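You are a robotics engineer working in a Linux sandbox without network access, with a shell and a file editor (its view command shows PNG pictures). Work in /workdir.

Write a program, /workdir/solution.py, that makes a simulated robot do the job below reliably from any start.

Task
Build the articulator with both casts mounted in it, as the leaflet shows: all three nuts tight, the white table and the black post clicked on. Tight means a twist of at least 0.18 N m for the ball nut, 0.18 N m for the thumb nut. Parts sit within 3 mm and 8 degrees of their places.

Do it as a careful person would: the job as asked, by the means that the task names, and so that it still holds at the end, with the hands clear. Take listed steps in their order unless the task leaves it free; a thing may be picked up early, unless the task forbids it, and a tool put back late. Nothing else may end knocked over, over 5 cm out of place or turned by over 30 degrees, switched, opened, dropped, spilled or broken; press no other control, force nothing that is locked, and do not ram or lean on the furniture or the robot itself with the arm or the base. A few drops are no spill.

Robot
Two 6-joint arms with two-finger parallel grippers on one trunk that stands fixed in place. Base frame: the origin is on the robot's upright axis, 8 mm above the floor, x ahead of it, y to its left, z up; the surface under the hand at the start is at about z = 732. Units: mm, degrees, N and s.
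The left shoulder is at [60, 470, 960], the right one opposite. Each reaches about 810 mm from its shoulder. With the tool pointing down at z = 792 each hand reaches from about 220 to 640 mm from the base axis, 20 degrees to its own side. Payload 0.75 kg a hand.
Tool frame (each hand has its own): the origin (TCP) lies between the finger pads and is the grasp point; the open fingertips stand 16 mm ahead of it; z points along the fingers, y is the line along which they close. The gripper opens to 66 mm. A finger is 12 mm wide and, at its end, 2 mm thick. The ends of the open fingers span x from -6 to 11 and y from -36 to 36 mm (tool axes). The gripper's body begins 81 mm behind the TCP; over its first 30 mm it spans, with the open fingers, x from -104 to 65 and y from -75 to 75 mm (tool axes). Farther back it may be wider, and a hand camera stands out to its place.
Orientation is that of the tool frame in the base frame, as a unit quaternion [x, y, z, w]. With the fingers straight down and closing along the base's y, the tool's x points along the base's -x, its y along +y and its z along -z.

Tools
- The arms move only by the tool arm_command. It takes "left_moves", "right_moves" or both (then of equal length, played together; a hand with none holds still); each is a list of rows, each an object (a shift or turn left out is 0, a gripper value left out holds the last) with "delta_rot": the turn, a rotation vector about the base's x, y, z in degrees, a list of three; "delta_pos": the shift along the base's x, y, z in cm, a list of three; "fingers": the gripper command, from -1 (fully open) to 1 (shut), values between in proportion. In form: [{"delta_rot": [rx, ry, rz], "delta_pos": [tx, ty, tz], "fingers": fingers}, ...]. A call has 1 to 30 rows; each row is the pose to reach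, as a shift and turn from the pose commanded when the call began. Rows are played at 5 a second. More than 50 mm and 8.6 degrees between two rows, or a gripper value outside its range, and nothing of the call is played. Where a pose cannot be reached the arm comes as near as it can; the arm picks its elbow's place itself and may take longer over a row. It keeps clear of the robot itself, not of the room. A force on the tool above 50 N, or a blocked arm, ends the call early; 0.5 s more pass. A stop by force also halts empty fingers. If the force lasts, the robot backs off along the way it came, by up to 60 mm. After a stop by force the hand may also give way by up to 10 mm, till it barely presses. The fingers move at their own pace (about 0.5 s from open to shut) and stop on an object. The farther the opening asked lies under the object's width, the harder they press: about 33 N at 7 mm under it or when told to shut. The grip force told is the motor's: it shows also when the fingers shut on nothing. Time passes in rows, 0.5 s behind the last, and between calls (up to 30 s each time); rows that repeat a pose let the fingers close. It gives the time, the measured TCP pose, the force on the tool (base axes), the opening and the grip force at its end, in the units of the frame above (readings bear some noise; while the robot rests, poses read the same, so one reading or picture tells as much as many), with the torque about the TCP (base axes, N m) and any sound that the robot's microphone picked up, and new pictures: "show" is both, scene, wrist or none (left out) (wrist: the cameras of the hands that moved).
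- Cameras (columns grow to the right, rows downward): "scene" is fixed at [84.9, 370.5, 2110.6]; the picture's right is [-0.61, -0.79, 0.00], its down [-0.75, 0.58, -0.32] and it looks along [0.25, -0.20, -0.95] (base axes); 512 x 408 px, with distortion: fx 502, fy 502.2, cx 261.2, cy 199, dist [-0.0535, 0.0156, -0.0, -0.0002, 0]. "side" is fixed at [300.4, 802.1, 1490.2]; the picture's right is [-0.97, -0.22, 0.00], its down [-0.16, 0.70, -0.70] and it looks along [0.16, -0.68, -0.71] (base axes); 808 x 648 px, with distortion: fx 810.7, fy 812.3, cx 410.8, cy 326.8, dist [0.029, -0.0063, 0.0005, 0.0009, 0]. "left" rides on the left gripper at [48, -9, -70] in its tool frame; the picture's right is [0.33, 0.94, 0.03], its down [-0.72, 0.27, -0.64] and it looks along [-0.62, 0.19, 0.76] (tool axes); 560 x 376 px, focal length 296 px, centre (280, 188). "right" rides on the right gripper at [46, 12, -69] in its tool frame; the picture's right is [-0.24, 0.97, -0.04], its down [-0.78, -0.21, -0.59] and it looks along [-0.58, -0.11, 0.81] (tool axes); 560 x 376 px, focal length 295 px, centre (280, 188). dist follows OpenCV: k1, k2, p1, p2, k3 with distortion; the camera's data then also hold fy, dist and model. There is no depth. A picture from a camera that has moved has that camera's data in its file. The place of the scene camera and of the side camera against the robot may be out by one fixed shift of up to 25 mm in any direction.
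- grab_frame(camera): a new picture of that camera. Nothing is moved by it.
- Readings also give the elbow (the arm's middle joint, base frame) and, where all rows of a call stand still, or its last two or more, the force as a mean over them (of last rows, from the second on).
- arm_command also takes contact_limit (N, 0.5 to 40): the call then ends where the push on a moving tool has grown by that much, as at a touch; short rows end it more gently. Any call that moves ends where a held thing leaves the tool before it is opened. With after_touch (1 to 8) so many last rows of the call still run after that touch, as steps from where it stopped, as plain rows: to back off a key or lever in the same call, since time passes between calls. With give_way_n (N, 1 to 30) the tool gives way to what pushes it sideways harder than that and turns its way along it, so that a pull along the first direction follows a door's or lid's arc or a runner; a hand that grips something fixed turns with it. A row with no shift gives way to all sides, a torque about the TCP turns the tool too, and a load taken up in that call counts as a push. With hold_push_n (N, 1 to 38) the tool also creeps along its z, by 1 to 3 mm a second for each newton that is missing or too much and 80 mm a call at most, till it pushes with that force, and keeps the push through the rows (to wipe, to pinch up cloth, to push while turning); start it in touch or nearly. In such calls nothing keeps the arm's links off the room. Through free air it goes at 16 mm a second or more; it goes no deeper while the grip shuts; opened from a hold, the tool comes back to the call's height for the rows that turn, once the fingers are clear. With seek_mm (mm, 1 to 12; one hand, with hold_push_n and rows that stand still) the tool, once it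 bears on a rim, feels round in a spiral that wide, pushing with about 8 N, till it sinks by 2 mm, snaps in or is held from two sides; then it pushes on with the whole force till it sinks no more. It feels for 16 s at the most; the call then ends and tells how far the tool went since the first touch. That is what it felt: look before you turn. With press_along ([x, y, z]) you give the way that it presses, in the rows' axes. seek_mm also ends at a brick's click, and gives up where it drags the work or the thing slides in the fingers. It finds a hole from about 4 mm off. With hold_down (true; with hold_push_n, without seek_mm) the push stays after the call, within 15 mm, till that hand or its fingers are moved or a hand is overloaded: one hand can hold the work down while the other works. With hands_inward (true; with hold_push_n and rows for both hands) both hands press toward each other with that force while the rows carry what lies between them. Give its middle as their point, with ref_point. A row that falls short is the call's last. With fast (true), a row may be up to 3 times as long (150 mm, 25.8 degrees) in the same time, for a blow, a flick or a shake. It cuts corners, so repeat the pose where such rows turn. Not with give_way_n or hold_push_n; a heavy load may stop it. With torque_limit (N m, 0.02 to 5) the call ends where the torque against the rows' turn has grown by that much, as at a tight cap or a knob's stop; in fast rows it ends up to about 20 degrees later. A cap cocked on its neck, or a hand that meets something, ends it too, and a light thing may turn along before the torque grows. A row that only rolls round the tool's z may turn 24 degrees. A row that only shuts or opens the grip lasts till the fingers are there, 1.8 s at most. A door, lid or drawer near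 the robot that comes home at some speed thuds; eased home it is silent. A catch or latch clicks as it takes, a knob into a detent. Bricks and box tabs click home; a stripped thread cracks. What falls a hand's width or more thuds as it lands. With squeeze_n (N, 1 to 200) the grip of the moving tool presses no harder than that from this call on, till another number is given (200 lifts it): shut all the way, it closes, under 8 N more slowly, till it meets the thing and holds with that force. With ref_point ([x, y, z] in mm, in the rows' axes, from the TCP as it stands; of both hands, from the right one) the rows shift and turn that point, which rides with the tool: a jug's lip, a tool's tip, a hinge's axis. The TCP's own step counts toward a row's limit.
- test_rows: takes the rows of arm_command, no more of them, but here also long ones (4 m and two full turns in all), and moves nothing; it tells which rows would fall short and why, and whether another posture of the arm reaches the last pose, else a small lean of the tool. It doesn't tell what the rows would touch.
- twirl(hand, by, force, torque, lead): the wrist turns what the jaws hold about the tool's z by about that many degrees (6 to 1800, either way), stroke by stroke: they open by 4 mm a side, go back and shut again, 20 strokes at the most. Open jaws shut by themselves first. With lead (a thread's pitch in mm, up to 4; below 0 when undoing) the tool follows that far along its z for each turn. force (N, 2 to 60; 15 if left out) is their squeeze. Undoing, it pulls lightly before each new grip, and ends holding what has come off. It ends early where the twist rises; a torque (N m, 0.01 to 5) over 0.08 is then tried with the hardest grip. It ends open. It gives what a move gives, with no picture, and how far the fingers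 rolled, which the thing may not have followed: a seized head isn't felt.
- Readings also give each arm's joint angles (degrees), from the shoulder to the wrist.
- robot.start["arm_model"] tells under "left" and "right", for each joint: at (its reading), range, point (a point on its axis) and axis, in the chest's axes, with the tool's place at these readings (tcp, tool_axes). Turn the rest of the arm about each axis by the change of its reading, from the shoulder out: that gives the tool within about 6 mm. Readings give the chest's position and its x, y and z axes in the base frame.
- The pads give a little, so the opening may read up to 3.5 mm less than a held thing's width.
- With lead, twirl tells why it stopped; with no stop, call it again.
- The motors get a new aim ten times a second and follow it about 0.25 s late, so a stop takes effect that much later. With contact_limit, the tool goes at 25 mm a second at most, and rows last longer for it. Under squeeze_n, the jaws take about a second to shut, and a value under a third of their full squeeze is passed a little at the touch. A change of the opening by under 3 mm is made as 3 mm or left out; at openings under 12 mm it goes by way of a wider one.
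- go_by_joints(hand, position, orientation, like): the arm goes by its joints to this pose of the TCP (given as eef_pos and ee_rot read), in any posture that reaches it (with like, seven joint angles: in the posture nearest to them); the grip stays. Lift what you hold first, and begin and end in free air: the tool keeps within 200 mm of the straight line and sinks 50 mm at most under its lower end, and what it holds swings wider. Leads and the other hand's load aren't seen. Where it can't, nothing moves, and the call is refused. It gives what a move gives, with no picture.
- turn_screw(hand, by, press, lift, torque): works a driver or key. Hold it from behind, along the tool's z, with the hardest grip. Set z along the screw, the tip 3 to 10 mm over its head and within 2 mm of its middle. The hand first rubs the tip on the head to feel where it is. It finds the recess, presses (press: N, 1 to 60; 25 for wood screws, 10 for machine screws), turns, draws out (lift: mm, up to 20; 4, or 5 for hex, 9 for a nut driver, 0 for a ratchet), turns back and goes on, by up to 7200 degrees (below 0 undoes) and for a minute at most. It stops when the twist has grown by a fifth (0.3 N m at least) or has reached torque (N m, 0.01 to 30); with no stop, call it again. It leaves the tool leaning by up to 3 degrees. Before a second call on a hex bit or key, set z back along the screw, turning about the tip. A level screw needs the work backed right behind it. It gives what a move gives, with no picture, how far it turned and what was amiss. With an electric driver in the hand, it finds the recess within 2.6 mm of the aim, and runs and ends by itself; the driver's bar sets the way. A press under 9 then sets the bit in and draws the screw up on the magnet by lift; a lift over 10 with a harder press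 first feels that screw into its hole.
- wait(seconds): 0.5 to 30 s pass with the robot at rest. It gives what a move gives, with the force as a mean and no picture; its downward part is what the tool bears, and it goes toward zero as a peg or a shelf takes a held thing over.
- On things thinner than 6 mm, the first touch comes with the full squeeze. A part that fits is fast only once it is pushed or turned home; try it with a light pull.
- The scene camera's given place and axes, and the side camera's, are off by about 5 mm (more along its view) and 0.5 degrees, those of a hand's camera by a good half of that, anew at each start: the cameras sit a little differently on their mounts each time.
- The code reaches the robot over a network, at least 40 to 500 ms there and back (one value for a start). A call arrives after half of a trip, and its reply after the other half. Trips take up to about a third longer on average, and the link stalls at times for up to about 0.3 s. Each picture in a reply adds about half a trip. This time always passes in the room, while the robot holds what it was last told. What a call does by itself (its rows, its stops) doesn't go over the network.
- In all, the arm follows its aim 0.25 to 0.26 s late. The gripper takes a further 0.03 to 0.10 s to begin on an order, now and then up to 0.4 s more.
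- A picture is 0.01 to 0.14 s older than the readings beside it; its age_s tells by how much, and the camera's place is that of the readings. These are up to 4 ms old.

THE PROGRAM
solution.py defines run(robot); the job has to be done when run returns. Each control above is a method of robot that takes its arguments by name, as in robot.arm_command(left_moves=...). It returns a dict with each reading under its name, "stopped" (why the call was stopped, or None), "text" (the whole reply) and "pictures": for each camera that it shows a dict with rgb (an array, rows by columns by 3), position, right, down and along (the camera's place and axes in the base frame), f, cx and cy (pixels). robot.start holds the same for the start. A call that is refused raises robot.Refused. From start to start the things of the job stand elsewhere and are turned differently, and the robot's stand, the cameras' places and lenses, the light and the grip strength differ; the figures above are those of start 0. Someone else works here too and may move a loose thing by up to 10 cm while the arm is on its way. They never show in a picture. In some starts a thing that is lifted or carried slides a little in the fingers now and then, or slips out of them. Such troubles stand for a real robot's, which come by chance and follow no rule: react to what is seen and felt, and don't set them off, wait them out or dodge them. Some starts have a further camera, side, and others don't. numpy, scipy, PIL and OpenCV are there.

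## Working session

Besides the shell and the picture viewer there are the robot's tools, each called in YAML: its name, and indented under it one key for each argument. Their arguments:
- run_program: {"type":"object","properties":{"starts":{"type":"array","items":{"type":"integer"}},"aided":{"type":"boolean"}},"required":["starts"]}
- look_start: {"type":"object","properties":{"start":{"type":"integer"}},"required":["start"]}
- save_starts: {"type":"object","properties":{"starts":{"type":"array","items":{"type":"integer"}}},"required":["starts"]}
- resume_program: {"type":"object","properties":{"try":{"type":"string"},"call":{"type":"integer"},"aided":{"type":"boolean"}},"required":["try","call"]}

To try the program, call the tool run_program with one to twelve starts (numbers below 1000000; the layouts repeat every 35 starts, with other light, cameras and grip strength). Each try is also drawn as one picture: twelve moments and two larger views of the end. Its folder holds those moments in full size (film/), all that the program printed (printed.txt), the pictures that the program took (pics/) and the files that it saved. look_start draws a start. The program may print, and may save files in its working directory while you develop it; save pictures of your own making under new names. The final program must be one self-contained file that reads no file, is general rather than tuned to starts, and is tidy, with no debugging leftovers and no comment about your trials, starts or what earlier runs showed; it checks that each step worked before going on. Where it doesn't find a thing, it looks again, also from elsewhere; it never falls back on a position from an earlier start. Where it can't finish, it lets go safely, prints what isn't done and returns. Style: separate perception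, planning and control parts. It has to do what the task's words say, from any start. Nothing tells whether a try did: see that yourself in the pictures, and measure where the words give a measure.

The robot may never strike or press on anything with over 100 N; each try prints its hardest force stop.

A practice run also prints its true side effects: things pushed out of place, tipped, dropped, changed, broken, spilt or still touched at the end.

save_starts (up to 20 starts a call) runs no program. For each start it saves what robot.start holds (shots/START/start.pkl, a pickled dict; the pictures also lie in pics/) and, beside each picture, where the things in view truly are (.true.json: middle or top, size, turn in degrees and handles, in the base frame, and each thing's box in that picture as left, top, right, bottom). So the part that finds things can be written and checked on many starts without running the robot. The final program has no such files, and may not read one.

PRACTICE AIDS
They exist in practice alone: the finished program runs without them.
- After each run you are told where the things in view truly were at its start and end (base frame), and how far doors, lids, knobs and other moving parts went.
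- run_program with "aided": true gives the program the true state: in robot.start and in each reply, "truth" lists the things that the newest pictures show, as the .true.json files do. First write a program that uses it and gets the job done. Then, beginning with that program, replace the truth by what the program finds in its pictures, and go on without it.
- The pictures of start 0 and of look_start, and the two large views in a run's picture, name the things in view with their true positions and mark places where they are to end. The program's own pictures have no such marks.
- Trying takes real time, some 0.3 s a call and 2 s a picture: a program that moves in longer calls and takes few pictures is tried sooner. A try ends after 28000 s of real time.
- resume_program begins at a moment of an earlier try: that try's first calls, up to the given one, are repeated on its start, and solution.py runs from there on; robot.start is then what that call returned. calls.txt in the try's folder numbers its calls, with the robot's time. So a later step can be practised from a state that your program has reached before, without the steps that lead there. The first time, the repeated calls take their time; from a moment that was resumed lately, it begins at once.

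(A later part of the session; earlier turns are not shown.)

```bash
cd /workdir && cat src/9_skills.py
```

```text
class Worker:
    """Looks, grips, sets down, presses and screws with the two arms."""

    # x, y, z, yaw and lean of the left tool for a look over its half of the bench
    SURVEY = ((240, 40, 1010, -30, -15), (360, 160, 1060, 90, -30), (440, 120, 1060, 60, -30), (480, 280, 1060, 90, -30),
              (480, 320, 1010, 30, -30), (520, 280, 1010, -90, -15), (520, 320, 1010, -60, -15), (520, 360, 1060, -90, -30),
              (240, 400, 1010, -90, -30), (320, 400, 1060, 0, -30))
    PARKING = (300, 480, 1010, 0, 0)
    NEAR, FAR = (190, 230, 280), (290, 350, 420)  # distances to look from
    CLICK_FORCES = (12, 22, 30, 36)
    PECKS = ((0, 0), (0, 0), (2, 0), (-2, 0), (0, 1.5), (0, -1.5))  # where a part is tried, along the tool's x and y
    BRACE_FORCE = 20
    TIGHT = 0.31  # N m as the wrist reads it, with its friction of up to 0.07

    def __init__(self, robot):
        self.world = World(robot.start)
        self.belief, self.frame = self.world.belief, self.world.part(FRAME)
        self.finder, self.planner = Finder(self.world), None
        self.arms = {side: Arm(robot, hand) for side, hand in self.world.hands.items()}
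        for side, arm in self.arms.items():
            arm.partner = self.arms[OTHER[side]]

    # ---- Moving about ----

    @staticmethod
    def posture(arm, x, y, z, yaw, lean):
        mirror = np.sign(SHOULDER[arm.side][1])
        return pose(pointing_down(mirror * yaw, lean), (x, mirror * y, z))

    def park(self, arm, solids=()):
        goal = self.posture(arm, *self.PARKING)
        if np.linalg.norm(arm.miss(goal, FINGERTIP)) > 50:
            arm.follow(self.planner.flight(arm.side, arm.tool, goal, solids) if self.planner else [arm.joints_for(goal)])

    def fly(self, arm, goal, opening=None, solids=()):
        """Takes a hand through the air. The other one makes room, unless it is among the solids to avoid."""
        if not solids:
            self.park(arm.partner)
        arm.follow(self.planner.flight(arm.side, arm.tool, goal, solids), rest=3, opening=opening, show="wrist")

    # ---- Looking ----

    def tour(self, aside=0):
        """Shots of the whole bench."""
        shots = []
        for side, order in (("left", 1), ("right", -1)):
            arm = self.arms[side]
            if self.world.load(side):
                continue
            self.park(arm.partner)
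            if self.planner:
                self.park(arm)
            for x, y, z, yaw, lean in self.SURVEY[::order]:
                arm.follow([arm.joints_for(self.posture(arm, x - abs(aside), y, z, yaw + aside, lean))], rest=3, show="wrist")
                shots.append(arm.shot())
        return shots

    def survey(self):
        """Calibrates the hands, finds the parts and maps the bench. A part or two may be left for a closer search."""
        shots = [arm.shot() for arm in self.arms.values()]
        for aside in (0, 20, -20):
            shots += self.tour(aside)
            if not aside:
                for shot in shots:
                    self.world.see_fingers(shot)
                self.finder.learn_bench_colour(shots)
            self.finder.find_kit(shots)
            missing = [part.kind for part in self.world.kit if not part.known]
            if len(missing) < 3 and not {FRAME, STAND} & set(missing):
                self.finder.bench = BenchMap(self.finder, shots)
                self.planner = Planner(self.world, self.finder.bench)
                return
        raise Trouble("not found: " + ", ".join(kind.name for kind in missing))

    def glances(self, spot, distances):
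        """Shots of a spot (bench axes) from three sides."""
        shots = []
        for side, tool in self.planner.viewpoints(spot + self.world.bench_height * UP, distances):
            self.fly(self.arms[side], tool, FULL_OPENING)
            shots.append(self.arms[side].shot())
        return shots

    def inspect(self, part, spot):
        """Looks closely for a part at a spot. Tells whether it is there."""
        shots = self.glances(spot, self.NEAR)
        part.lose()
        return bool(shots) and self.finder.find_tumbled(part, shots, spot) > 0

    def hunt(self, part, shots, area):
        """Follows up what the shots show of a lost part in an area. Tells whether it is found."""
        if part is self.frame:
            return self.finder.find_frame(shots, area) > 0
        return any(self.inspect(part, spot) for spot in self.finder.suspects(part.kind, shots, area))

    def search(self, part):
        """Finds a part anew: first around where it was last, then all over the bench."""
        part.lose()
        spot = part.place()[:3, 3] * (1, 1, 0)
        shots = self.glances(spot, self.FAR) if spot[0] > WORK_AREA[0, 0] else []
        if shots and self.hunt(part, shots, np.clip(spot[:2] + [[-170], [170]], *WORK_AREA)):
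            return
        if not self.hunt(part, shots + self.tour(self.world.random.uniform(-15, 15)), WORK_AREA):
            raise Trouble(f"the {part.kind.name} is nowhere to be seen")

    def take_stock(self):
        """Searches for what the survey has missed, and looks closely at which way round the post lies."""
        for part in self.world.kit:
            if part.known and part.kind is POST:
                self.inspect(part, carry(part.local, part.shape.centre))
            if not part.known:
                self.search(part)

    def look(self, arm, part):
        if part is self.world.load(arm.side):
            deviations, about = self.world.leeway(part)
            self.belief.loosen(part, 0.08 * deviations, about)
        return self.world.watch(arm.shot(), part)

    def look_at_work(self, arm):
        """Follows the frame, the parts on it and the part in the hand. Tells whether the work is still there."""
        if self.world.load(arm.side):
            self.look(arm, self.world.load(arm.side))
        return self.look(arm, self.frame) >= 0

    def follow_work(self, arm):
        if not self.look_at_work(arm):
            raise Trouble("the frame is out of sight")

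    # ---- Taking and putting ----

    def pick(self, arm, part, grasp):
        """Takes a part and lifts it clear."""
        def goal(back=0.0):
            return part.place() @ grasp.tool @ shift(z=-back)

        def approach():
            self.fly(arm, goal(55), grasp.opening)
            if self.look(arm, part) < 0 and not found_anew:
                return False
            arm.move(goal(18), 12, show="wrist")
            return self.look(arm, part) >= 0 or found_anew

        planned, found_anew = goal(), False
        while not approach():
            self.search(part)
            if not close(planned, goal(), 8, 12):
                raise Trouble(f"the {part.kind.name} has been moved")
            found_anew = True
        arm.settle(goal(18), FINGERTIP, (grasp.opening - grasp.width) / 6, 3)
        arm.move(goal(), 5)
        arm.settle(goal(), FINGERTIP, 0.8, 3)
        self.close_on(arm, part, grasp)
        if part is self.frame:
            arm.move(shift(z=3) @ self.planner.drag(arm.side, part.place()) @ arm.tool, 5, free=False)
        arm.lift(max(HOLDS[part.kind].lift, self.planner.way_out(part) + 8), HOLDS[part.kind].pace)
        self.look(arm, part)

    def close_on(self, arm, part, grasp):
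        if not arm.grip(0, squeeze_n=HOLDS[part.kind].squeeze) or not -6 < arm.opening - grasp.width < 5:
            raise Trouble(f"the fingers did not close on the {part.kind.name}")
        self.belief.hand_over(part, arm.hand.tool)
        pads = grasp.tool @ pose(None, FINGERTIP)
        self.belief.loosen(part, spread((0.6, 1.5, 0.3), (0.7, 0.7, 2.0)), pads)
        self.belief.assume(arm.hand.tool, part, invert(grasp.tool), spread((9, 0.4, 9), 30), pads)

    def lower(self, arm, place, entry, look, allowance=np.inf):
        """Lowers the part in a hand to a place, which is asked for anew after each look. Tells if it got down."""
        part = self.world.load(arm.side)

        def goal(height):
            return shift(z=height) @ place() @ invert(part.local)

        def sink(height):
            arm.move(goal(height - 2.5), 3 if height > entry - 25 else 7, free=False)
            if height:
                self.look(arm, part)
            miss = arm.miss(goal(height), part.local[:3, 3])
            return arm.clicked or miss[2] < allowance and np.linalg.norm(miss[:2]) < allowance + 3

        arm.move(goal(entry + 7), 10, show="wrist")
        look(arm)
        arm.settle(goal(entry + 3), part.local[:3, 3], 0.5)
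        for height in sorted({max(entry - 9, 0), 0}, reverse=True):
            down = sink(height)
            if not down and part.kind is not PIN:
                arm.wiggle(part.local[:3, 3])
                down = sink(height)
            if not down:
                arm.move(shift(z=goal(entry + 4)[2, 3] - arm.tool[2, 3]) @ arm.tool, 6, free=False)
                return False
        return True

    def let_go(self, arm, parent):
        """Opens the hand and draws it back."""
        part = self.world.load(arm.side)
        arm.relax()
        self.belief.hand_over(part, parent)
        arm.grip(min(arm.opening + 12, FULL_OPENING), squeeze_n=200)
        arm.follow(arm.line(arm.tool @ shift(z=-24), 6) + [arm.joints_for(arm.tool @ shift(z=-back)) for back in (38, 55)],
                   show="wrist")

    def put_down(self, arm, place=None):
        """Stands or lays the part in a hand on the bench, at the given place if it can go there as it is held."""
        part = self.world.load(arm.side)
        for _ in range(3):
            if place is None or not self.planner.fits(arm.side, place):
                place = self.planner.put_away(arm.side)
            if place is None:
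                raise Trouble(f"there is no room to put the {part.kind.name} down")
            self.fly(arm, shift(z=35) @ place @ invert(part.local))
            self.look(arm, part)
            if self.planner.fits(arm.side, place):
                break
        self.lower(arm, lambda: place, 3, lambda _: self.look(arm, part))
        self.let_go(arm, self.world.bench)
        deviations, about = self.world.leeway(part)
        self.belief.restart(part, self.world.bench, invert(self.world.bench.place()) @ place, 0.3 * deviations, about)
        if self.look(arm, part) <= 0 or not upright(place):
            self.search(part)

    def hover(self, arm, goal):
        """Takes a hand to a pose high over the work, and makes sure that the work is still below."""
        for _ in range(3):
            self.fly(arm, goal())
            if self.look_at_work(arm):
                return
            before = self.frame.place()
            self.search(self.frame)
            if not close(before, self.frame.place(), 15, 10):
                raise Trouble("the frame has been moved")
        raise Trouble("the frame does not show clearly")

    def insert(self, arm, seat, step):
        """Puts the part in a hand on its seat, and pushes it home if it has to click."""
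        part = self.world.load(arm.side)
        self.hover(arm, lambda: shift(z=step.entry + 35) @ seat() @ invert(part.local))
        if not self.planner.fits(arm.side, seat()):
            raise Trouble(f"the {part.kind.name} cannot be put in as it is held")
        try:
            self.peck(arm, seat, step)
            if step.fastening:
                self.push_home(arm, part.local[:3, 3], self.CLICK_FORCES[:-1])
        except Trouble:
            if not arm.clicked:
                raise
        part.clicked_on = arm.clicked and step.fastening == "click"
        self.leave_on(arm, seat())

    def peck(self, arm, seat, step):
        """Lowers the part in a hand till it goes in, a little aside each further time."""
        for attempt, aside in enumerate(self.PECKS):
            aside = shift(*arm.tool[:2, :2] @ aside)
            allowance = min(2.2 + 0.5 * attempt, 3.7) + 2 * bool(step.fastening)
            if self.lower(arm, lambda: aside @ seat(), step.entry, self.follow_work, allowance):
                return
        raise Trouble(f"the {step.kind.name} does not go in")

    def leave_on(self, arm, seat):
        part = self.world.load(arm.side)
        self.let_go(arm, self.frame)
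        self.belief.restart(part, self.frame, invert(self.frame.place()) @ seat, spread(0.5, (0.5, 0.5, 1.2)))

    # ---- Pressing and screwing ----

    def push_home(self, arm, point, forces):
        """Pushes harder and harder till a click is heard."""
        height = arm.tool[2, 3]
        for force in forces:
            if arm.clicked or arm.tool[2, 3] < height - 7 or not arm.press(force, point):
                break

    def poke(self, part):
        """Pushes a part that stands on its stud home with the fingertips. Returns the arm that did."""
        top = carry(self.world.sized(part.place()), part.shape.height * UP)
        _, side, tool = self.planner.poke(SHOULDER, top, Obstacles(self.planner.bench, self.planner.layout(part)), 4.0)
        if not side:
            raise Trouble(f"no hand can push the {part.kind.name} home")
        arm = self.arms[side]
        try:
            self.touch(arm, invert(self.frame.place()) @ tool)
            self.push_home(arm, FINGERTIP, self.CLICK_FORCES)
        finally:
            part.clicked_on = arm.clicked
        self.withdraw(arm)
        return arm

    def touch(self, arm, tool, solids=()):
        """Sets the shut fingertips on the work. The tool's pose is given in the frame's axes."""
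        self.fly(arm, self.frame.place() @ tool @ shift(z=-60), 0, solids)
        self.follow_work(arm)
        arm.move(shift(z=5) @ self.frame.place() @ tool, 12, show="wrist")
        self.look_at_work(arm)
        arm.settle(shift(z=4) @ self.frame.place() @ tool, FINGERTIP, 0.8, 3)
        arm.move(shift(z=-3) @ self.frame.place() @ tool, 3, free=False)

    def withdraw(self, arm):
        arm.relax()
        arm.move(shift(z=6) @ arm.tool, 3, rest=0)
        arm.move(arm.tool @ shift(z=-55), 12, show="wrist")

    def screw(self, arm, nut, seat, step):
        """Runs a nut down its thread and tightens it. For a ball nut the other hand holds the frame down."""
        helper = arm.partner if step.kind is BALL_NUT else None
        self.hover(arm, lambda: arm.upright_at(seat()[:3, 3] + (step.entry + 32) * UP, -STROKE))
        sweep = self.planner.sweep(arm.side, seat())
        try:
            if helper:
                tool = self.planner.brace(arm.side, self.frame.place(), seat(), self.planner.layout(nut))[2]
                if tool is None:
                    raise Trouble("no hand can hold the frame")
                self.touch(helper, invert(self.frame.place()) @ tool, sweep)
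                helper.press(self.BRACE_FORCE)
            if self.world.load(arm.side):
                self.set_nut_on(arm, nut, lambda: shift(z=step.entry - 1) @ seat())
            self.run_down(arm, helper, nut, seat, step)
        finally:
            if helper:
                self.withdraw(helper)
                self.park(helper, sweep)

    def set_nut_on(self, arm, nut, place):
        def make_sure(_):
            self.follow_work(arm)
            if angle_between(nut.local[:3, 2], -UP) > 4:
                raise Trouble(f"the {nut.kind.name} sits askew in the fingers")

        make_sure(arm)
        turn = pose(rot_z(heading((invert(place()) @ nut.place())[:3, 0])))
        self.lower(arm, lambda: place() @ turn, 1, make_sure)

    def run_down(self, arm, helper, nut, seat, step):
        """Turns a nut stroke by stroke till it is tight. It lets go of the nut unless that has missed its thread."""
        height, twists, caught = nut.place()[2, 3] - seat()[2, 3], [], True
        try:
            for stroke in range(int(step.entry) + 8):
                if stroke or not self.world.load(arm.side):
                    height = self.regrip(arm, nut, seat, height)
                roll, pad = arm.joints[5], NUT_PAD if stroke else nut.local[:3, 3]
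                push = 0 if helper and stroke else 4 if height > 2 else 8
                free = arm.spin(arm.joints, np.arange(8, STROKE - roll, 8), push, pad, torque_limit=0.05)
                if not free or arm.twist > 0.18:
                    twists.append(self.tighten(arm, helper, pad))
                elif helper and not stroke and not arm.tug():
                    caught = False
                    raise Trouble(f"the {nut.kind.name} has not caught its thread")
                height = max(0.0, height - THREAD_PITCH * (arm.joints[5] - roll) / 360)
                if twists and twists[-1] > self.TIGHT or sum(twist > self.TIGHT - 0.09 for twist in twists) > 2:
                    return
            raise Trouble(f"the {nut.kind.name} does not get tight")
        finally:
            if caught and self.world.load(arm.side):
                self.leave_on(arm, shift(z=height) @ seat())

    def regrip(self, arm, nut, seat, height):
        """Lets go of a nut, rolls back and takes it again. Returns its height over its seat."""
        hold = HOLDS[nut.kind]
        width = self.world.scale * hold.lines[0][0]
        self.belief.restart(nut, self.frame, invert(self.frame.place()) @ shift(z=height) @ seat(), spread((0.5, 0.5, 0.6), 0.3))
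        arm.relax()
        arm.grip(width + 11)
        arm.move(shift(z=8) @ arm.tool, 4, rest=0)
        arm.follow([arm.joints_for(arm.upright_at(nut.place()[:3, 3] + (hold.tips + 10) * UP, -STROKE))],
                   rest=3, fast=True, show="wrist")
        self.look_at_work(arm)
        if self.look(arm, nut) < -0.02:
            nut.lose()
            raise Trouble(f"the {nut.kind.name} has come off")
        goal = arm.upright_at(nut.place()[:3, 3] + max(hold.tips, 3.0 - height) * UP, -STROKE)
        arm.move(goal, 4)
        arm.settle(goal, NUT_PAD, 0.6, 4)
        self.close_on(arm, nut, Grasp(invert(nut.place()) @ goal, width, 0))
        return nut.place()[2, 3] - seat()[2, 3]

    def tighten(self, arm, helper, pad):
        """Turns on in small steps till the twist is high enough or the fingers slip. Returns the highest twist."""
        if helper:
            helper.press(self.BRACE_FORCE)
        start, opening, twist = arm.joints, arm.opening, 0.0
        for angle in np.arange(5, min(50, JOINT_STOPS[1, 5] - start[5]), 4):
            if twist > self.TIGHT or arm.opening < max(opening - 3, 15):
                break
            arm.spin(start, [angle] * 2, 0 if helper else 15, pad)
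            twist = max(twist, arm.twist)
        return twist

    # ---- After trouble ----

    def recover(self):
        """Frees the hands and raises them. What one of them still holds is put on the bench."""
        for arm in self.arms.values():
            part = self.world.load(arm.side)
            if part and arm.opening < 4:
                part.lose()
            if self.world.load(arm.side):
                arm.move(shift(z=self.planner.way_out(part)) @ arm.tool, 6, free=False)
                self.put_down(arm)
            elif carry(arm.tool, FINGERTIP)[2] < self.world.bench_height + 160:
                arm.relax()
                arm.grip(min(arm.opening + 12, FULL_OPENING))
                self.withdraw(arm)

    def clear_hands(self):
        self.recover()
        for arm in self.arms.values():
            self.park(arm)


# ======================================================================================
# The job
# ======================================================================================

class Job:
    ATTEMPTS, PATIENCE = 7, 30  # the most setbacks in one step and in all

    def __init__(self, robot):
        self.worker = Worker(robot)
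        self.world, self.frame = self.worker.world, self.worker.frame
        self.mounted, self.site, self.attempt, self.setbacks = [], np.eye(4), 0, 0

    @property
    def steps_left(self):
        return STEPS[len(self.mounted):]

    def seat(self, step):
        """Where a step's part has to go, lined up with the part that takes it."""
        seat = self.worker.planner.seat(step, self.frame.place())
        if step.guide is not FRAME:
            own = next(other for other in STEPS if other.kind is step.guide)
            seat[:2, 3] = carry(self.world.sized(self.world.part(step.guide).place()), np.subtract(step.seat, own.seat))[:2]
        return seat

    def fetch(self, part, place, sides=SHOULDER, step=None):
        """Takes a part so that it can be put at a place, by way of the bench if need be. Returns that last leg."""
        worker = self.worker
        for _ in range(4):
            leg = worker.planner.next_leg(part, place, sides, step)[0]
            if not leg.side:
                break
            worker.pick(worker.arms[leg.side], part, leg.grasp)
            if leg.place is place:
                return leg
            worker.put_down(worker.arms[leg.side], leg.place @ leg.twin)
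        raise Trouble(f"no hand can bring the {part.kind.name} to its place")

    def place_frame(self):
        """Moves the frame, unless the hands can build on it where it stands."""
        for _ in range(3):
            if close(self.site, self.frame.place(), 12, 8):
                return
            site = self.worker.planner.site(STEPS)
            self.site = self.frame.place() if site is None else site
            if site is not None:
                self.worker.put_down(self.worker.arms[self.fetch(self.frame, site).side], site)

    def started(self, part, step):
        """Whether a part is on its thread or its stud already."""
        return bool(step.fastening) and part.parent is self.frame and np.linalg.norm(self.misfit(part, step)[:2]) < 3

    def mount(self, part, step):
        """Does one step of the leaflet, or what is left of it after a setback."""
        worker, planner = self.worker, self.worker.planner
        started = self.started(part, step)
        if step.fastening == "screw":
            sides = planner.screwing_sides(step, self.frame.place(), planner.layout(part))
            if not sides:
                raise Trouble(f"no hand can turn the {part.kind.name} where the frame stands")
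            arm = worker.arms[min(sides, key=sides.get) if started else self.fetch(part, self.seat(step), sides, step).side]
            worker.screw(arm, part, lambda: self.seat(step), step)
            self.check(arm, part, step)
        elif not started:
            leg = self.fetch(part, self.seat(step), step=step)
            worker.insert(worker.arms[leg.side], lambda: self.seat(step) @ leg.twin, step)
            self.check(worker.arms[leg.side], part, step)
        if step.fastening == "click" and not part.clicked_on:
            self.check(worker.poke(part), part, step)
            if not part.clicked_on:
                raise Trouble(f"the {part.kind.name} has not clicked")

    def misfit(self, part, step):
        """How far a part's middle is from its place along the frame's axes, and by how much it is turned."""
        miss, centre = invert(self.worker.planner.seat(step, np.eye(4))) @ part.local, self.world.scale * part.shape.centre
        yaw = heading(miss[:3, 0])
        return (*(carry(miss, centre) - rot_z(yaw * (part.kind.period < 360)) @ centre),
                wrap(yaw, part.kind.period) if part.kind.period else 0.0, angle_between(miss[:3, 2], UP))

    def sits_right(self, part, step, arm=None):
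        """Whether a part is seen on its seat, from where an arm is or else from elsewhere. None if it does not show."""
        worker, before, evidence = self.worker, self.world.belief.snapshot(), 0.0
        views = worker.planner.viewpoints(part.place()[:3, 3], worker.NEAR)[:2]
        for side, tool in [(arm.side, None), *views] if arm else views:
            self.world.belief.restore(before)
            if tool is not None:
                worker.fly(worker.arms[side], tool, FULL_OPENING)
            if not worker.look_at_work(worker.arms[side]):
                worker.search(self.frame)
                before = self.world.belief.snapshot()
            evidence, misfit = worker.look(worker.arms[side], part), self.misfit(part, step)
            distance = np.linalg.norm(misfit[:2] if step.fastening == "click" else misfit[:3])
            if part.clicked_on or evidence > 0 and distance < 2.8 and np.linalg.norm(misfit[3:]) < 6.5:
                return True
        if evidence < 0:
            part.lose()
        return False if evidence else None

    def check(self, arm, part, step):
        if not self.sits_right(part, step, arm):
            raise Trouble(f"the {part.kind.name} does not sit right")

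    def last_step_undone(self):
        last = STEPS[len(self.mounted) - 1]
        return bool(self.mounted) and not last.fastening and self.sits_right(self.mounted[-1], last) is False

    def advance(self):
        """Does the next step of the leaflet. After a setback, it first makes sure of where things are."""
        if not self.frame.known:
            self.worker.search(self.frame)
        if not self.mounted:
            self.place_frame()
        step = self.steps_left[0]
        loose = [part for part in self.world.kit if part.kind is step.kind and part not in self.mounted]
        part = min(loose, key=lambda part: np.linalg.norm((part.place() - self.seat(step))[:3, 3]))
        threaded = step.fastening == "screw" and self.started(part, step)
        if not part.known or self.attempt in (2, 4) and not threaded and not part.clicked_on:
            self.worker.search(part)
        if self.attempt and part.parent is not self.frame and self.last_step_undone():
            self.mounted.pop()
        else:
            self.mount(part, step)
            self.mounted.append(part)

    def persist(self, action):
        """Tries an action till it comes off, and brings the hands to order after each failure."""
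        failures = []
        for self.attempt in range(self.ATTEMPTS):
            try:
                if self.worker.planner:
                    self.worker.planner.setbacks = failures
                if self.attempt:
                    self.worker.recover()
                return action()
            except Trouble as trouble:
                print(f"Setback: {trouble}.")
                failures += [arm.tool for arm in self.worker.arms.values()]
                self.setbacks += 1
        raise Trouble("too many setbacks in one step")

    def build(self):
        if not self.worker.planner:
            self.persist(self.worker.survey)
            self.persist(self.worker.take_stock)
        while self.steps_left:
            if self.setbacks > self.PATIENCE:
                raise Trouble("too many setbacks")
            self.persist(self.advance)


def run(robot):
    job = Job(robot)
    try:
        job.build()
        print("The articulator is built.")
    except Trouble as trouble:
        print(f"Giving up: {trouble}. Not done: {', '.join(step.kind.name for step in job.steps_left)}.")
    try:
        job.persist(job.worker.clear_hands)
    except Trouble:
        print("Not done: the hands are not clear.")
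```

```bash
cd /workdir && cat src/8_control.py; cat /tmp/c.py; cat dev/tg.py
```

```text
# ======================================================================================
# Control
# ======================================================================================

class Trouble(Exception):
    """A step did not come off as it should."""


STROKE = 165.0  # the tool rolls from minus this to this while it turns a nut
THREAD_PITCH = 1.0


class Arm:
    """Drives one arm. Its joints are soft and stick, so each aim leads its joint by a learnt angle."""

    LINK_WEIGHTS = (7.8, 7.4, 8.3)  # N: upper arm, forearm, hand
    SAG = np.array([0.0, 0.145, 0.105, 0.65, 0.35, 0.0])  # degrees for each N m of the arm's own weight
    SOFTNESS = np.array([0.29, 0.29, 0.19, 1.3, 0.62, 1.44])  # degrees for each N m of a load
    STICTION = np.array([0.15, 0.6, 0.18, 0.14, 0.18, 0.19])  # degrees
    LIFT = np.array([0.0, -0.2, 0.0, 0.0, 0.0, 0.0])  # degrees: the shoulder rubs harder on its way up
    NEGLIGIBLE = np.array([0.012, 0.03, 0.02, 0.04, 0.04, 0.12])  # degrees
    ASTRAY = spread(12.0, 2.5)  # a tool that ends farther off than this is blocked, or a row fell short

    def __init__(self, robot, hand):
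        self.robot, self.hand, self.side, self.partner = robot, hand, hand.side, None
        self.joints = joint_reading(robot.start, self.side)
        self.ways = np.zeros(6)
        self.burden, self.pace, self.clicked = 0.0, 1.0, False
        self.learnt = {way: np.zeros(6) for way in (-1, 1)}
        self.aim = self.joints + self.lead(self.joints, self.ways)
        self.take_reply(robot.start)

    @property
    def tool(self):
        self.hand.take_posture(self.joints, self.ways, self.opening)
        return self.hand.tool.place()

    @property
    def twist(self):
        """The torque against tightening, in N m."""
        return self.reply[f"{self.side}_torque"][2]

    def take_reply(self, reply):
        joints = joint_reading(reply, self.side)
        self.ways = np.where(np.abs(joints - self.joints) > 0.2, np.sign(joints - self.joints), self.ways)
        self.reply, self.joints, self.opening = reply, joints, reply[f"{self.side}_gripper_width"]
        self.hand.take_posture(self.joints, self.ways, self.opening)

    def weight_torques(self, joints):
        tool, points, axes = chain(self.side, joints)
        centres = (points[1] + points[2]) / 2, (points[2] + points[3]) / 2, carry(tool, np.array([-5.0, 0, -105.0]))
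        torques = np.zeros(6)
        for weight, centre, count in zip(self.LINK_WEIGHTS, centres, (2, 3, 6)):
            torques[:count] -= weight * np.cross(axes, centre - points)[:count, 2] / 1000
        return torques

    def learnt_lead(self, ways):
        return ((1 + ways) * self.learnt[1] + (1 - ways) * self.learnt[-1]) / 2

    def lead(self, joints, ways):
        """How far the aim has to lie from the joints to turn them these ways, or to leave them at rest."""
        weight = self.weight_torques(joints)
        return (ways * (self.STICTION + 0.06 * np.abs(weight)) - self.SAG * weight + self.LIFT + self.learnt_lead(ways)
                - self.burden * self.give(joints, FINGERTIP))

    def give(self, joints, point):
        """How far the joints yield to each newton that bears down on a point which rides with the tool."""
        tool, points, axes = chain(self.side, joints)
        return -self.SOFTNESS * np.cross(axes, carry(tool, point) - points)[:, 2] / 1000

    def thrust(self, joints, force, point):
        """The lead with which the joints push such a point straight down."""
        return self.lead(joints, np.array([0, 1, 1, 0, 0, 0]) * min(1.0, force / 5)) + force * self.give(joints, point)

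    def slack_aim(self):
        """The aim with which the arm stays where it is and presses on nothing. A stop leaves it so."""
        return self.joints - self.SAG * self.weight_torques(self.joints)

    def rows_between(self, first, last, speed):
        step = to_twist(invert(forward(self.side, first)) @ forward(self.side, last))
        turn = max(np.degrees(np.linalg.norm(step[3:])), abs(last[5] - first[5]))
        count = int(max(np.linalg.norm(step[:3]) / 49, turn / 8.5) / speed) + 1
        if count == 1:
            return [last]
        aims = np.linspace(first, last, count + 1 + count // 8)
        return [row for pair in zip(aims, aims[1:]) for row in self.rows_between(*pair, speed)]

    def play(self, aims, opening=None, **options):
        """Sends the aims, with as many rows between them as the robot's limits ask for."""
        speed = 2.5 if options.get("fast") else self.pace
        rows = [row for pair in zip([self.aim, *aims], aims) for row in self.rows_between(*pair, speed)]
        grip = {} if opening is None else {"fingers": float(np.clip(1 - 2 * opening / FULL_OPENING, -1, 1))}
        show = options.pop("show", "none")
        while rows:
            batch, rows = rows[:30], rows[30:]
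            origin = forward(self.side, self.aim)
            moves = [dict(delta_pos=((tool[:3, 3] - origin[:3, 3]) / 10).tolist(),
                          delta_rot=np.degrees(to_twist(pose(tool[:3, :3] @ origin[:3, :3].T))[3:]).tolist(), **grip)
                     for tool in (forward(self.side, aim) for aim in batch)]
            try:
                reply = self.robot.arm_command(**{f"{self.side}_moves": moves}, show="none" if rows else show, **options)
            except self.robot.Refused as refusal:
                raise Trouble(f"a move was refused: {refusal}") from refusal
            self.clicked |= any(sound in reply["text"].partition("heard")[2] for sound in ("snap", "click"))
            for arm in (self, self.partner):
                arm.take_reply(reply)
                if reply["stopped"]:
                    arm.aim = arm.slack_aim()
            if reply["stopped"]:
                return False
            self.aim = batch[-1]
        return True

    def follow(self, path, free=True, rest=2, **options):
        """Takes the joints along a path. In free air, it learns the lead from where they end."""
        start, aims = self.joints, []
        for before, joints in zip([start, *path], path):
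            ways = np.sign(joints - before) * (np.abs(joints - before) > self.NEGLIGIBLE)
            aims.append(joints + self.lead(joints, ways))
        if not self.play(aims + aims[-1:] * rest, **options):
            raise Trouble(f"the {self.side} arm was stopped: {self.reply['stopped']}")
        if not free or not rest:
            return
        lag = path[-1] - self.joints
        if self.error(lag + self.learnt_lead(ways)) < 1:
            for way, learnt in self.learnt.items():
                learnt += np.where(ways == way, 0.25, 0.08 * np.abs(ways)) * lag
            return
        self.start_afresh()
        self.follow(path[-1:], False, rest, **options)
        if self.error(path[-1] - self.joints) > 1.4:
            self.start_afresh()
            raise Trouble(f"something is in the way of the {self.side} hand")

    def error(self, lag):
        """How far off a lag of the joints puts the tool, as a share of what can be expected at the most."""
        off = invert(forward(self.side, self.joints)) @ forward(self.side, self.joints + lag)
        return np.linalg.norm(to_twist(off) / self.ASTRAY)

    def start_afresh(self):
        """Forgets the learnt leads, and twitches till friction stops the call, which sets the aim to where the arm is."""
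        self.learnt = {way: np.zeros(6) for way in (-1, 1)}
        self.play([self.aim + (0, -0.3, -0.6, 0, 0.6, 0), self.aim] * 3, contact_limit=0.5)

    def joints_for(self, tool):
        joints = self.hand.joints_near(tool)
        if np.linalg.norm(self.hand.tool_at(joints)[:3, 3] - tool[:3, 3]) > 40:
            raise Trouble(f"the {self.side} arm cannot reach that far")
        return joints

    def line(self, goal, step):
        start = self.tool
        twist = to_twist(invert(start) @ goal)
        count = int(max(np.linalg.norm(twist[:3]) / step, np.degrees(np.linalg.norm(twist[3:])) / 7.5)) + 1
        return [self.joints_for(start @ from_twist(twist * k / count)) for k in range(1, count + 1)]

    def move(self, goal, step=20.0, **options):
        """Takes the tool along a straight line."""
        self.follow(self.line(goal, step), **options)

    def miss(self, goal, point):
        """How far a point that rides with the tool is from where it should be."""
        return carry(self.tool, point) - carry(goal, point)

    def settle(self, goal, point, tolerance, tries=6):
        """Brings a point that rides with the tool right over its place."""
        for _ in range(tries):
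            miss = self.miss(goal, point)
            if np.linalg.norm(miss[:2]) < tolerance and abs(miss[2]) < 0.5 + 2 * tolerance:
                break
            self.move(goal)

    def shot(self):
        """A picture from where the arm rests."""
        if self.side not in (self.reply.get("pictures") or {}):
            self.play([self.aim], show="wrist")
        return Shot(self.side, View(self.reply["pictures"][self.side]), self.joints, self.ways, self.opening)

    def grip(self, opening, **options):
        return self.play([self.aim] * 2, opening, **options)

    def relax(self):
        """Stops pressing, but does not turn back."""
        self.burden, self.pace, self.clicked = 0.0, 1.0, False
        self.play([np.append((self.joints + self.lead(self.joints, np.zeros(6)))[:5], self.aim[5])] * 2)

    def lift(self, height, pace):
        """Lifts a load that is to be carried at a share of the full pace, and learns its weight from the arm's sag."""
        goal, self.pace = shift(z=height) @ self.tool, pace
        self.move(goal, 8, free=False, show="wrist")
        each = (forward(self.side, self.joints + self.give(self.joints, FINGERTIP)) - forward(self.side, self.joints))[2, 3]
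        self.burden = np.clip((self.miss(goal, FINGERTIP)[2] + 1.0) / each, 0, 2 / pace)

    def wiggle(self, point):
        """Rubs a point that rides with the tool round in a small spiral, pushing lightly, so that a hole finds its peg."""
        about, tool = pose(None, carry(self.tool, point)), self.tool
        path = [about @ pose(rot_z(1.5 * np.sin(phase / 35)), rot_z(phase) @ (0.8 + phase / 450, 0, -5)) @ invert(about) @ tool
                for phase in range(0, 1080, 40)]
        self.follow([self.joints_for(tool) for tool in path], free=False, rest=0)

    def press(self, force, point=FINGERTIP):
        return self.play([self.joints + self.thrust(self.joints, force, point)] * 3)

    def tug(self):
        """Pulls lightly upward. Tells whether what the hand holds is fast."""
        height = self.tool[2, 3]
        self.move(shift(z=8) @ self.tool, 4, free=False)
        return self.tool[2, 3] < height + 4

    def spin(self, start, angles, force, point, **options):
        """Turns the tool from a posture about the line through the wrist and a point, and pushes that point down."""
        tool, points, _ = chain(self.side, start)
        wrist, axis = pose(None, points[3]), unit(carry(tool, point) - points[3])
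        path = [inverse(self.side, wrist @ from_twist([0, 0, 0, *np.radians(angle) * axis]) @ invert(wrist) @ tool)
                for angle in angles]
        return self.play([joints + self.thrust(joints, force, point) for joints in path], **options)

    def upright_at(self, point, roll):
        """The tool pose that has the nut pad at a point, with the last joint at an angle."""
        yaw = heading(point - SHOULDER[self.side]) - roll - self.hand.arm.misreading[5]
        rotation = pointing_down(yaw, np.degrees(NUT_PAD[0] / (WRIST_TO_TOOL + NUT_PAD[2])))
        return pose(rotation, point - rotation @ NUT_PAD)
import sys; sys.path.insert(0,'/workdir/dev')
from dv import *
np.set_printoptions(precision=2)
def rep(n,F,p,shots):
    W=F.world; o=[]
    for s in shots:
        h=W.recall(s); c=carry(W.sized(invert(h.camera.place())@p.place()),np.vstack([HINGE_CAPS,HINGE_CAPS*(0.65,1,0.9)])); u=s.view.project(c); ok=s.view.contains(u)&~hidden(c,h.finger_screens())
        g=np.log(s.view.read(s.view.image,u[None])[0].mean(1)+10); o+=[round(float(g[i]-g[i+2]),2) for i in (0,1) if ok[i] and ok[i+2]]
    print(n,round(angle_between(p.local[:3,2],UP)),o)
for a in (662,761):
    F,p,raws,spot,T=pickle.load(open(f'/workdir/runs/037_start130/f{a:04d}.pkl','rb')); shots=[mk(x) for x in raws]; F.find_tumbled(p,shots,spot); rep(a,F,p,shots)
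for n,P,p,spot,far,near,T in samples():
    if p.kind is ARM and near:
        F=finder(P); shots=[mk(r) for r in near]; e=F.find_tumbled(p,shots,T['centre']-P.world.bench_height*UP); rep(f"{n} T{T['tilt']} {e:.2f}",F,p,shots)
F,p,raws,spot,T=pickle.load(open(f'/workdir/runs/037_start129/f0161.pkl','rb')); shots=[mk(x) for x in raws]; W=F.world
print([[ (g[:3,3],round(heading(g[:3,0]))) for g in G] for G in F.propose(p.kind,shots,spot[:2]+[[-69],[69]],np.eye(3),RACK_HEIGHT)])
pl=pose(rot_z(101),(516.5,143.5,15.5)); print(F.choose(p,[(pl,(2,.7))],shots,-9),p.local[:3,3])
for s in shots:
    f=W.match(s,p); print(f.quality,f.share,W.likeness(s,p,f.place)); h=W.hands[s.side]; m=s.view.silhouette(p.shape,W.sized(f.place))>0; print(np.median(colour_of(s.view.image[m]),0)-h.bench_colour)
"""tg.py run_start n ...: all guesses of find_tumbled"""
from dv import *
ims=[];lab=[]
for a in sys.argv[1:]:
    if 'start' in a: r=sorted(glob.glob(f'/workdir/runs/*{a}'))[-1]; continue
    F,p,raws,spot,T=pickle.load(open(f'{r}/f{int(a):04d}.pkl','rb')); W=F.world; shots=[mk(x) for x in raws]
    G=F.tumbles(p.kind,shots,spot,True)+F.tumbles(p.kind,shots,spot,False); before=W.belief.snapshot(); R=[]
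    for g in G:
        e=F.choose(p,[g],shots,-9); Q=W.sized(p.local); R.append((e*F.plausibility(p,shots),e,'FL'[g[1][1]>2],angle_between(Q[:3,2],UP),heading(Q[:3,0]),carry(Q,p.shape.centre),W.belief.snapshot())); W.belief.restore(before)
    R.sort(key=lambda r:-r[0]); print(a,spot,[(t['centre'],t['yaw'],t.get('tilt')) for t in T if KIND.get(t['name']) is p.kind])
    print(' | '.join(f'{x[0]:.2f} {x[1]:.2f} {x[2]} t{x[3]:.0f} y{x[4]:.0f} {x[5].round()}' for x in R[:7]),len(R))
    W.belief.restore(R[0][-1])
    for x in raws: ims.append(crop(W,x,[t['centre'] for t in T if KIND.get(t['name']) is p.kind][0],p.shape.radius*1.2,330,[p])); lab.append(a)
save(grid(ims,3,1,lab),'a.png')
```

```bash
cd /workdir && cat src/3_fit.py && grep -n "HINGE_CAPS" src/*.py && cat dev/ed.py
```

```text
# ======================================================================================
# Perception
# ======================================================================================

# Colours as lightness, redness and yellowness relative to the bench's, each with its spread.
TINTS = {"bench": ((-0.05, 0.0, 0.0), (0.25, 0.035, 0.035)), "shade": ((-0.55, 0.0, 0.0), (0.2, 0.04, 0.04)),
         "floor": ((-0.1, 0.2, 0.06), (0.35, 0.05, 0.07)), "teal": ((-0.55, -0.55, -0.36), (0.4, 0.17, 0.12)),
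         "navy": ((-0.64, -0.11, -0.4), (0.25, 0.09, 0.12)), "sky": ((-0.1, -0.1, -0.2), (0.25, 0.08, 0.07)),
         "black": ((-1.15, 0.09, -0.03), (0.28, 0.06, 0.055)), "steel": ((0.0, 0.1, -0.045), (0.3, 0.045, 0.035)),
         "white": ((0.42, 0.11, 0.0), (0.22, 0.05, 0.05)), "gold": ((-0.4, 0.33, 0.9), (0.5, 0.14, 0.35)),
         "yellow": ((-0.02, 0.24, 0.48), (0.25, 0.08, 0.16)), "red": ((-0.6, 1.15, 0.57), (0.27, 0.28, 0.28)),
         "pink": ((-0.05, 0.73, 0.2), (0.2, 0.14, 0.14))}


def colour_of(rgb):
    red, green, blue = np.moveaxis(np.log(rgb + 10), -1, 0)
    return np.stack([(red + green + blue) / 3, red - green, (red + green) / 2 - blue], axis=-1)


class View:
    """One picture of a hand camera, prepared for finding edges and colours."""

    def __init__(self, picture):
        self.image = cv2.GaussianBlur(np.asarray(picture["rgb"], np.float32), (0, 0), 0.6)
        self.focal = picture["f"]
        self.centre = np.array([picture["cx"], picture["cy"]]) - 0.5
        self.size = np.array(self.image.shape[1::-1])
        tones = np.log(cv2.GaussianBlur(self.image, (0, 0), 0.7) + 25)
        across, down = (cv2.Sobel(tones, -1, *order, scale=0.125) for order in ((1, 0), (0, 1)))
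        xx, xy, yy = (cv2.transform(a * b, np.ones((1, 3))) for a, b in ((across, across), (across, down), (down, down)))
        self.grain = cv2.merge([xx - yy, 2 * xy]) / (xx + yy + 0.05 ** 2)[..., None]
        self.soft_grain = cv2.GaussianBlur(self.grain, (0, 0), 1.6)
        self.tints = None

    def tint(self, names, bench_colour):
        """How likely each pixel has one of these tints. A hole is a small spot darker than its rim."""
        if self.tints is None:
            colours = colour_of(self.image) - bench_colour
            odds = [(1 + cv2.transform((colours - np.float32(mean)) ** 2, 1 / np.square([width])) / 6) ** -5
                    for mean, width in TINTS.values()]
            self.tints = dict(zip(TINTS, np.uint8(255 * np.array(odds) / (sum(odds) + 0.003))))
            rims = cv2.morphologyEx(colours[..., 0], cv2.MORPH_CLOSE, np.ones((21, 21)))
            self.tints["hole"] = np.uint8(255 * np.clip(1.6 * (rims - colours[..., 0]) - 0.3, 0, 1))
        return sum(self.tints[name] / np.float32(255) for name in names)

    def silhouette(self, shape, place, behind=None):
        """The pixels of a shape's solids, or of those alone that hide one of the points `behind`."""
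        mask, back = np.zeros(self.image.shape[:2], np.uint8), invert(place)
        for solid in shape.solids:
            corners = carry(place, solid.corners)
            if corners[:, 2].max() > 10 and (behind is None or solid.hides(carry(back, behind), back[:3, 3], 0.0).any()):
                cv2.fillConvexPoly(mask, cv2.convexHull(np.int32(8 * self.project(corners))), 1, shift=3)
        return mask

    def project(self, points):
        return self.focal * points[..., :2] / np.maximum(points[..., 2:], 1.0) + self.centre

    def contains(self, pixels, margin=3):
        return np.all((pixels > margin) & (pixels < self.size - 1 - margin), axis=-1)

    @staticmethod
    def read(layer, pixels):
        return cv2.remap(layer, pixels.astype(np.float32), None, cv2.INTER_LINEAR, borderMode=cv2.BORDER_REPLICATE)


def hidden(points, screens):
    """Which points (camera axes) lie behind one of the screens, each a shape, its place and a margin."""
    result = np.zeros(len(points), bool)
    for shape, place, margin in screens:
        back = invert(place)
        local = carry(back, points)
        for solid in shape.solids:
            result |= solid.hides(local, back[:3, 3], margin)
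    return result


class Contour:
    """The edge samples of a shape that show in a view, and how they move when the shape does."""

    def __init__(self, view, shape, place, scale, screens=()):
        sized = place @ np.diag([scale, scale, scale, 1.0])
        weights = shape.weights_from(invert(place)[:3, 3] / scale)
        index = np.flatnonzero(weights)
        points = carry(sized, shape.points[index])
        bare = ~hidden(points, [(shape, sized, -0.05)])
        index, points = index[bare], points[bare]
        worth = weights[index] * np.linalg.norm(shape.steps[index], axis=1)
        shown = (points[:, 2] > 20) & view.contains(view.project(points))
        shown[shown] = ~hidden(points[shown], screens)
        self.share = worth[shown].sum() / max(worth.sum(), 1e-9)
        self.view, self.index, self.kinds = view, index[shown], weights[index[shown]]
        self.points, self.steps = scale * shape.points[self.index], scale * shape.steps[self.index]
        self.move_to(place)

    def move_to(self, place):
        seen = carry(place, self.points)
        self.pixels = self.view.project(seen)
        lens = np.zeros((len(seen), 2, 3))
        lens[:, 0, 0] = lens[:, 1, 1] = 1
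        lens[:, :, 2] = -seen[:, :2] / seen[:, 2:]
        by_shift = (self.view.focal / seen[:, 2])[:, None, None] * lens @ place[:3, :3]
        self.motion = np.concatenate([by_shift, np.cross(self.points[:, None], by_shift)], axis=2)
        steps = np.einsum("nij,nj->ni", by_shift, self.steps)
        self.weights = self.kinds * np.linalg.norm(steps, axis=1)
        self.tangents = unit(steps)
        self.normals = self.tangents[:, ::-1] * (1, -1)

    def search(self, covariance, random):
        """The likely twist that lays the contour best on the picture's edges, and its score."""
        pick = np.searchsorted(np.cumsum(self.weights), (np.arange(110) + 0.5) / 110 * self.weights.sum())
        x, y = self.normals[pick].T
        wanted = (np.column_stack([x * x - y * y, 2 * x * y]).ravel() / len(pick)).astype(np.float32)
        root = np.linalg.cholesky(covariance + 1e-10 * np.eye(6))
        ways, reach, axes = np.linalg.svd(self.motion[pick].reshape(-1, 6) @ root, full_matrices=False)
        ways, reach = (ways * reach).T, reach / np.sqrt(len(pick))
        count = int(np.clip(3 * np.prod(np.maximum(1, 1.6 * reach)), 30, 5000))
        tries = random.uniform(-2.7, 2.7, (count, 6)) * np.minimum(1, reach)
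        tries[0] = 0
        for layer, keep, step in ((self.view.soft_grain, 12, 1.2), (self.view.grain, 5, 0.6), (self.view.grain, 1, 0.0)):
            pixels = self.pixels[pick] + (tries @ ways).reshape(len(tries), -1, 2)
            scores = self.view.read(layer, pixels).reshape(len(tries), -1) @ wanted - 0.004 * np.sum(tries ** 2, axis=1)
            best = tries[np.argsort(-scores)[:keep]]
            jitter = random.normal(size=(40, len(best), 6)) * np.minimum(step / (reach + 1e-9), reach)
            tries = np.vstack([best, *(best + jitter)])
        return root @ axes.T @ best[0], scores.max()

    def measure(self, window):
        """The distance from each sample to the nearest clear edge across it, and how clear that edge is."""
        offsets = np.arange(-5.0, 5.01, 0.5)
        line = self.pixels[:, None] + offsets[:, None] * self.normals[:, None]
        colours = sum(self.view.read(self.view.image, line + k * self.tangents[:, None]) for k in (-1, 0, 1)) / 3
        slopes = np.linalg.norm(colours[:, 3:] - colours[:, :-3], axis=2) / 1.5
        middle, offsets = slopes[:, 1:-1], offsets[1:-4] + 0.75
        contrast = middle / (colours.mean(axis=(1, 2))[:, None] + 25)
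        peaks = (middle >= slopes[:, :-2]) & (middle > slopes[:, 2:])
        rows = np.arange(len(line))
        best = np.argmax(peaks * contrast / (contrast + 0.1) * np.exp(-0.5 * (offsets / window) ** 2), axis=1)
        before, top, after = slopes[rows, best], slopes[rows, best + 1], slopes[rows, best + 2]
        gaps = offsets[best] + 0.25 * np.clip((after - before) / np.maximum(2 * top - before - after, 1e-6), -1, 1)
        contrast = contrast[rows, best] * peaks[rows, best]
        return gaps, contrast ** 2 / (contrast ** 2 + 0.04 ** 2)


@dataclass
class Fit:
    """A shape's place in a camera's axes, as one picture shows it."""

    place: np.ndarray
    information: np.ndarray
    pull: np.ndarray
    quality: float
    share: float


def fit_shape(view, shape, place, covariance, scale, screens, random):
    """Lays a shape's edges on the picture's, starting from a place that is known to within `covariance`."""
    contour = Contour(view, shape, place, scale, screens)
    if contour.weights.sum() < 15:
        return None
    twist = contour.search(covariance, random)[0]
    found = place @ from_twist(twist)
    if np.abs(contour.motion @ twist).max() > 3:
        contour = Contour(view, shape, found, scale, screens)
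        if contour.weights.sum() < 15:
            return None
    prior = np.linalg.inv(covariance + 1e-10 * np.eye(6))
    for window in (2.0, 1.4, 1.0, 0.8):
        contour.move_to(found)
        gaps, clear = contour.measure(window + 0.4)
        agree = clear / (1 + (gaps / window) ** 2) ** 2
        slopes = np.einsum("ni,nij->nj", contour.normals, contour.motion)
        weighted = slopes.T * contour.weights * agree * 0.5
        information, pull = weighted @ slopes, weighted @ gaps
        twist = to_twist(invert(place) @ found)
        found = found @ from_twist(np.linalg.solve(information + prior, pull - prior @ twist))
    return Fit(found, information, pull + information @ twist, np.average(agree, weights=contour.weights), contour.share)

src/2_shapes.py:178:HINGE_CAPS = np.array([[-53.1, 54.1, 14.5], [53.1, 54.1, 14.5]])  # bright spots on top of the upper arm
src/6_find.py:230:            if self.tint_map(shots, PALE.split(), carry(world.sized(part.local), HINGE_CAPS[None]), 0.2).max() < 0:
def sub(fn,*pairs):
    fn='/workdir/src/'+fn if '/' not in fn else fn
    s=open(fn).read()
    for a,b in pairs:
        assert s.count(a)==1,(fn,a,s.count(a)); s=s.replace(a,b)
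    open(fn,'w').write(s)
def between(fn,a,b,new):
    fn='/workdir/src/'+fn; s=open(fn).read(); i=s.index(a); j=s.index(b,i+1) if b else len(s); open(fn,'w').write(s[:i]+new+s[j:])
```

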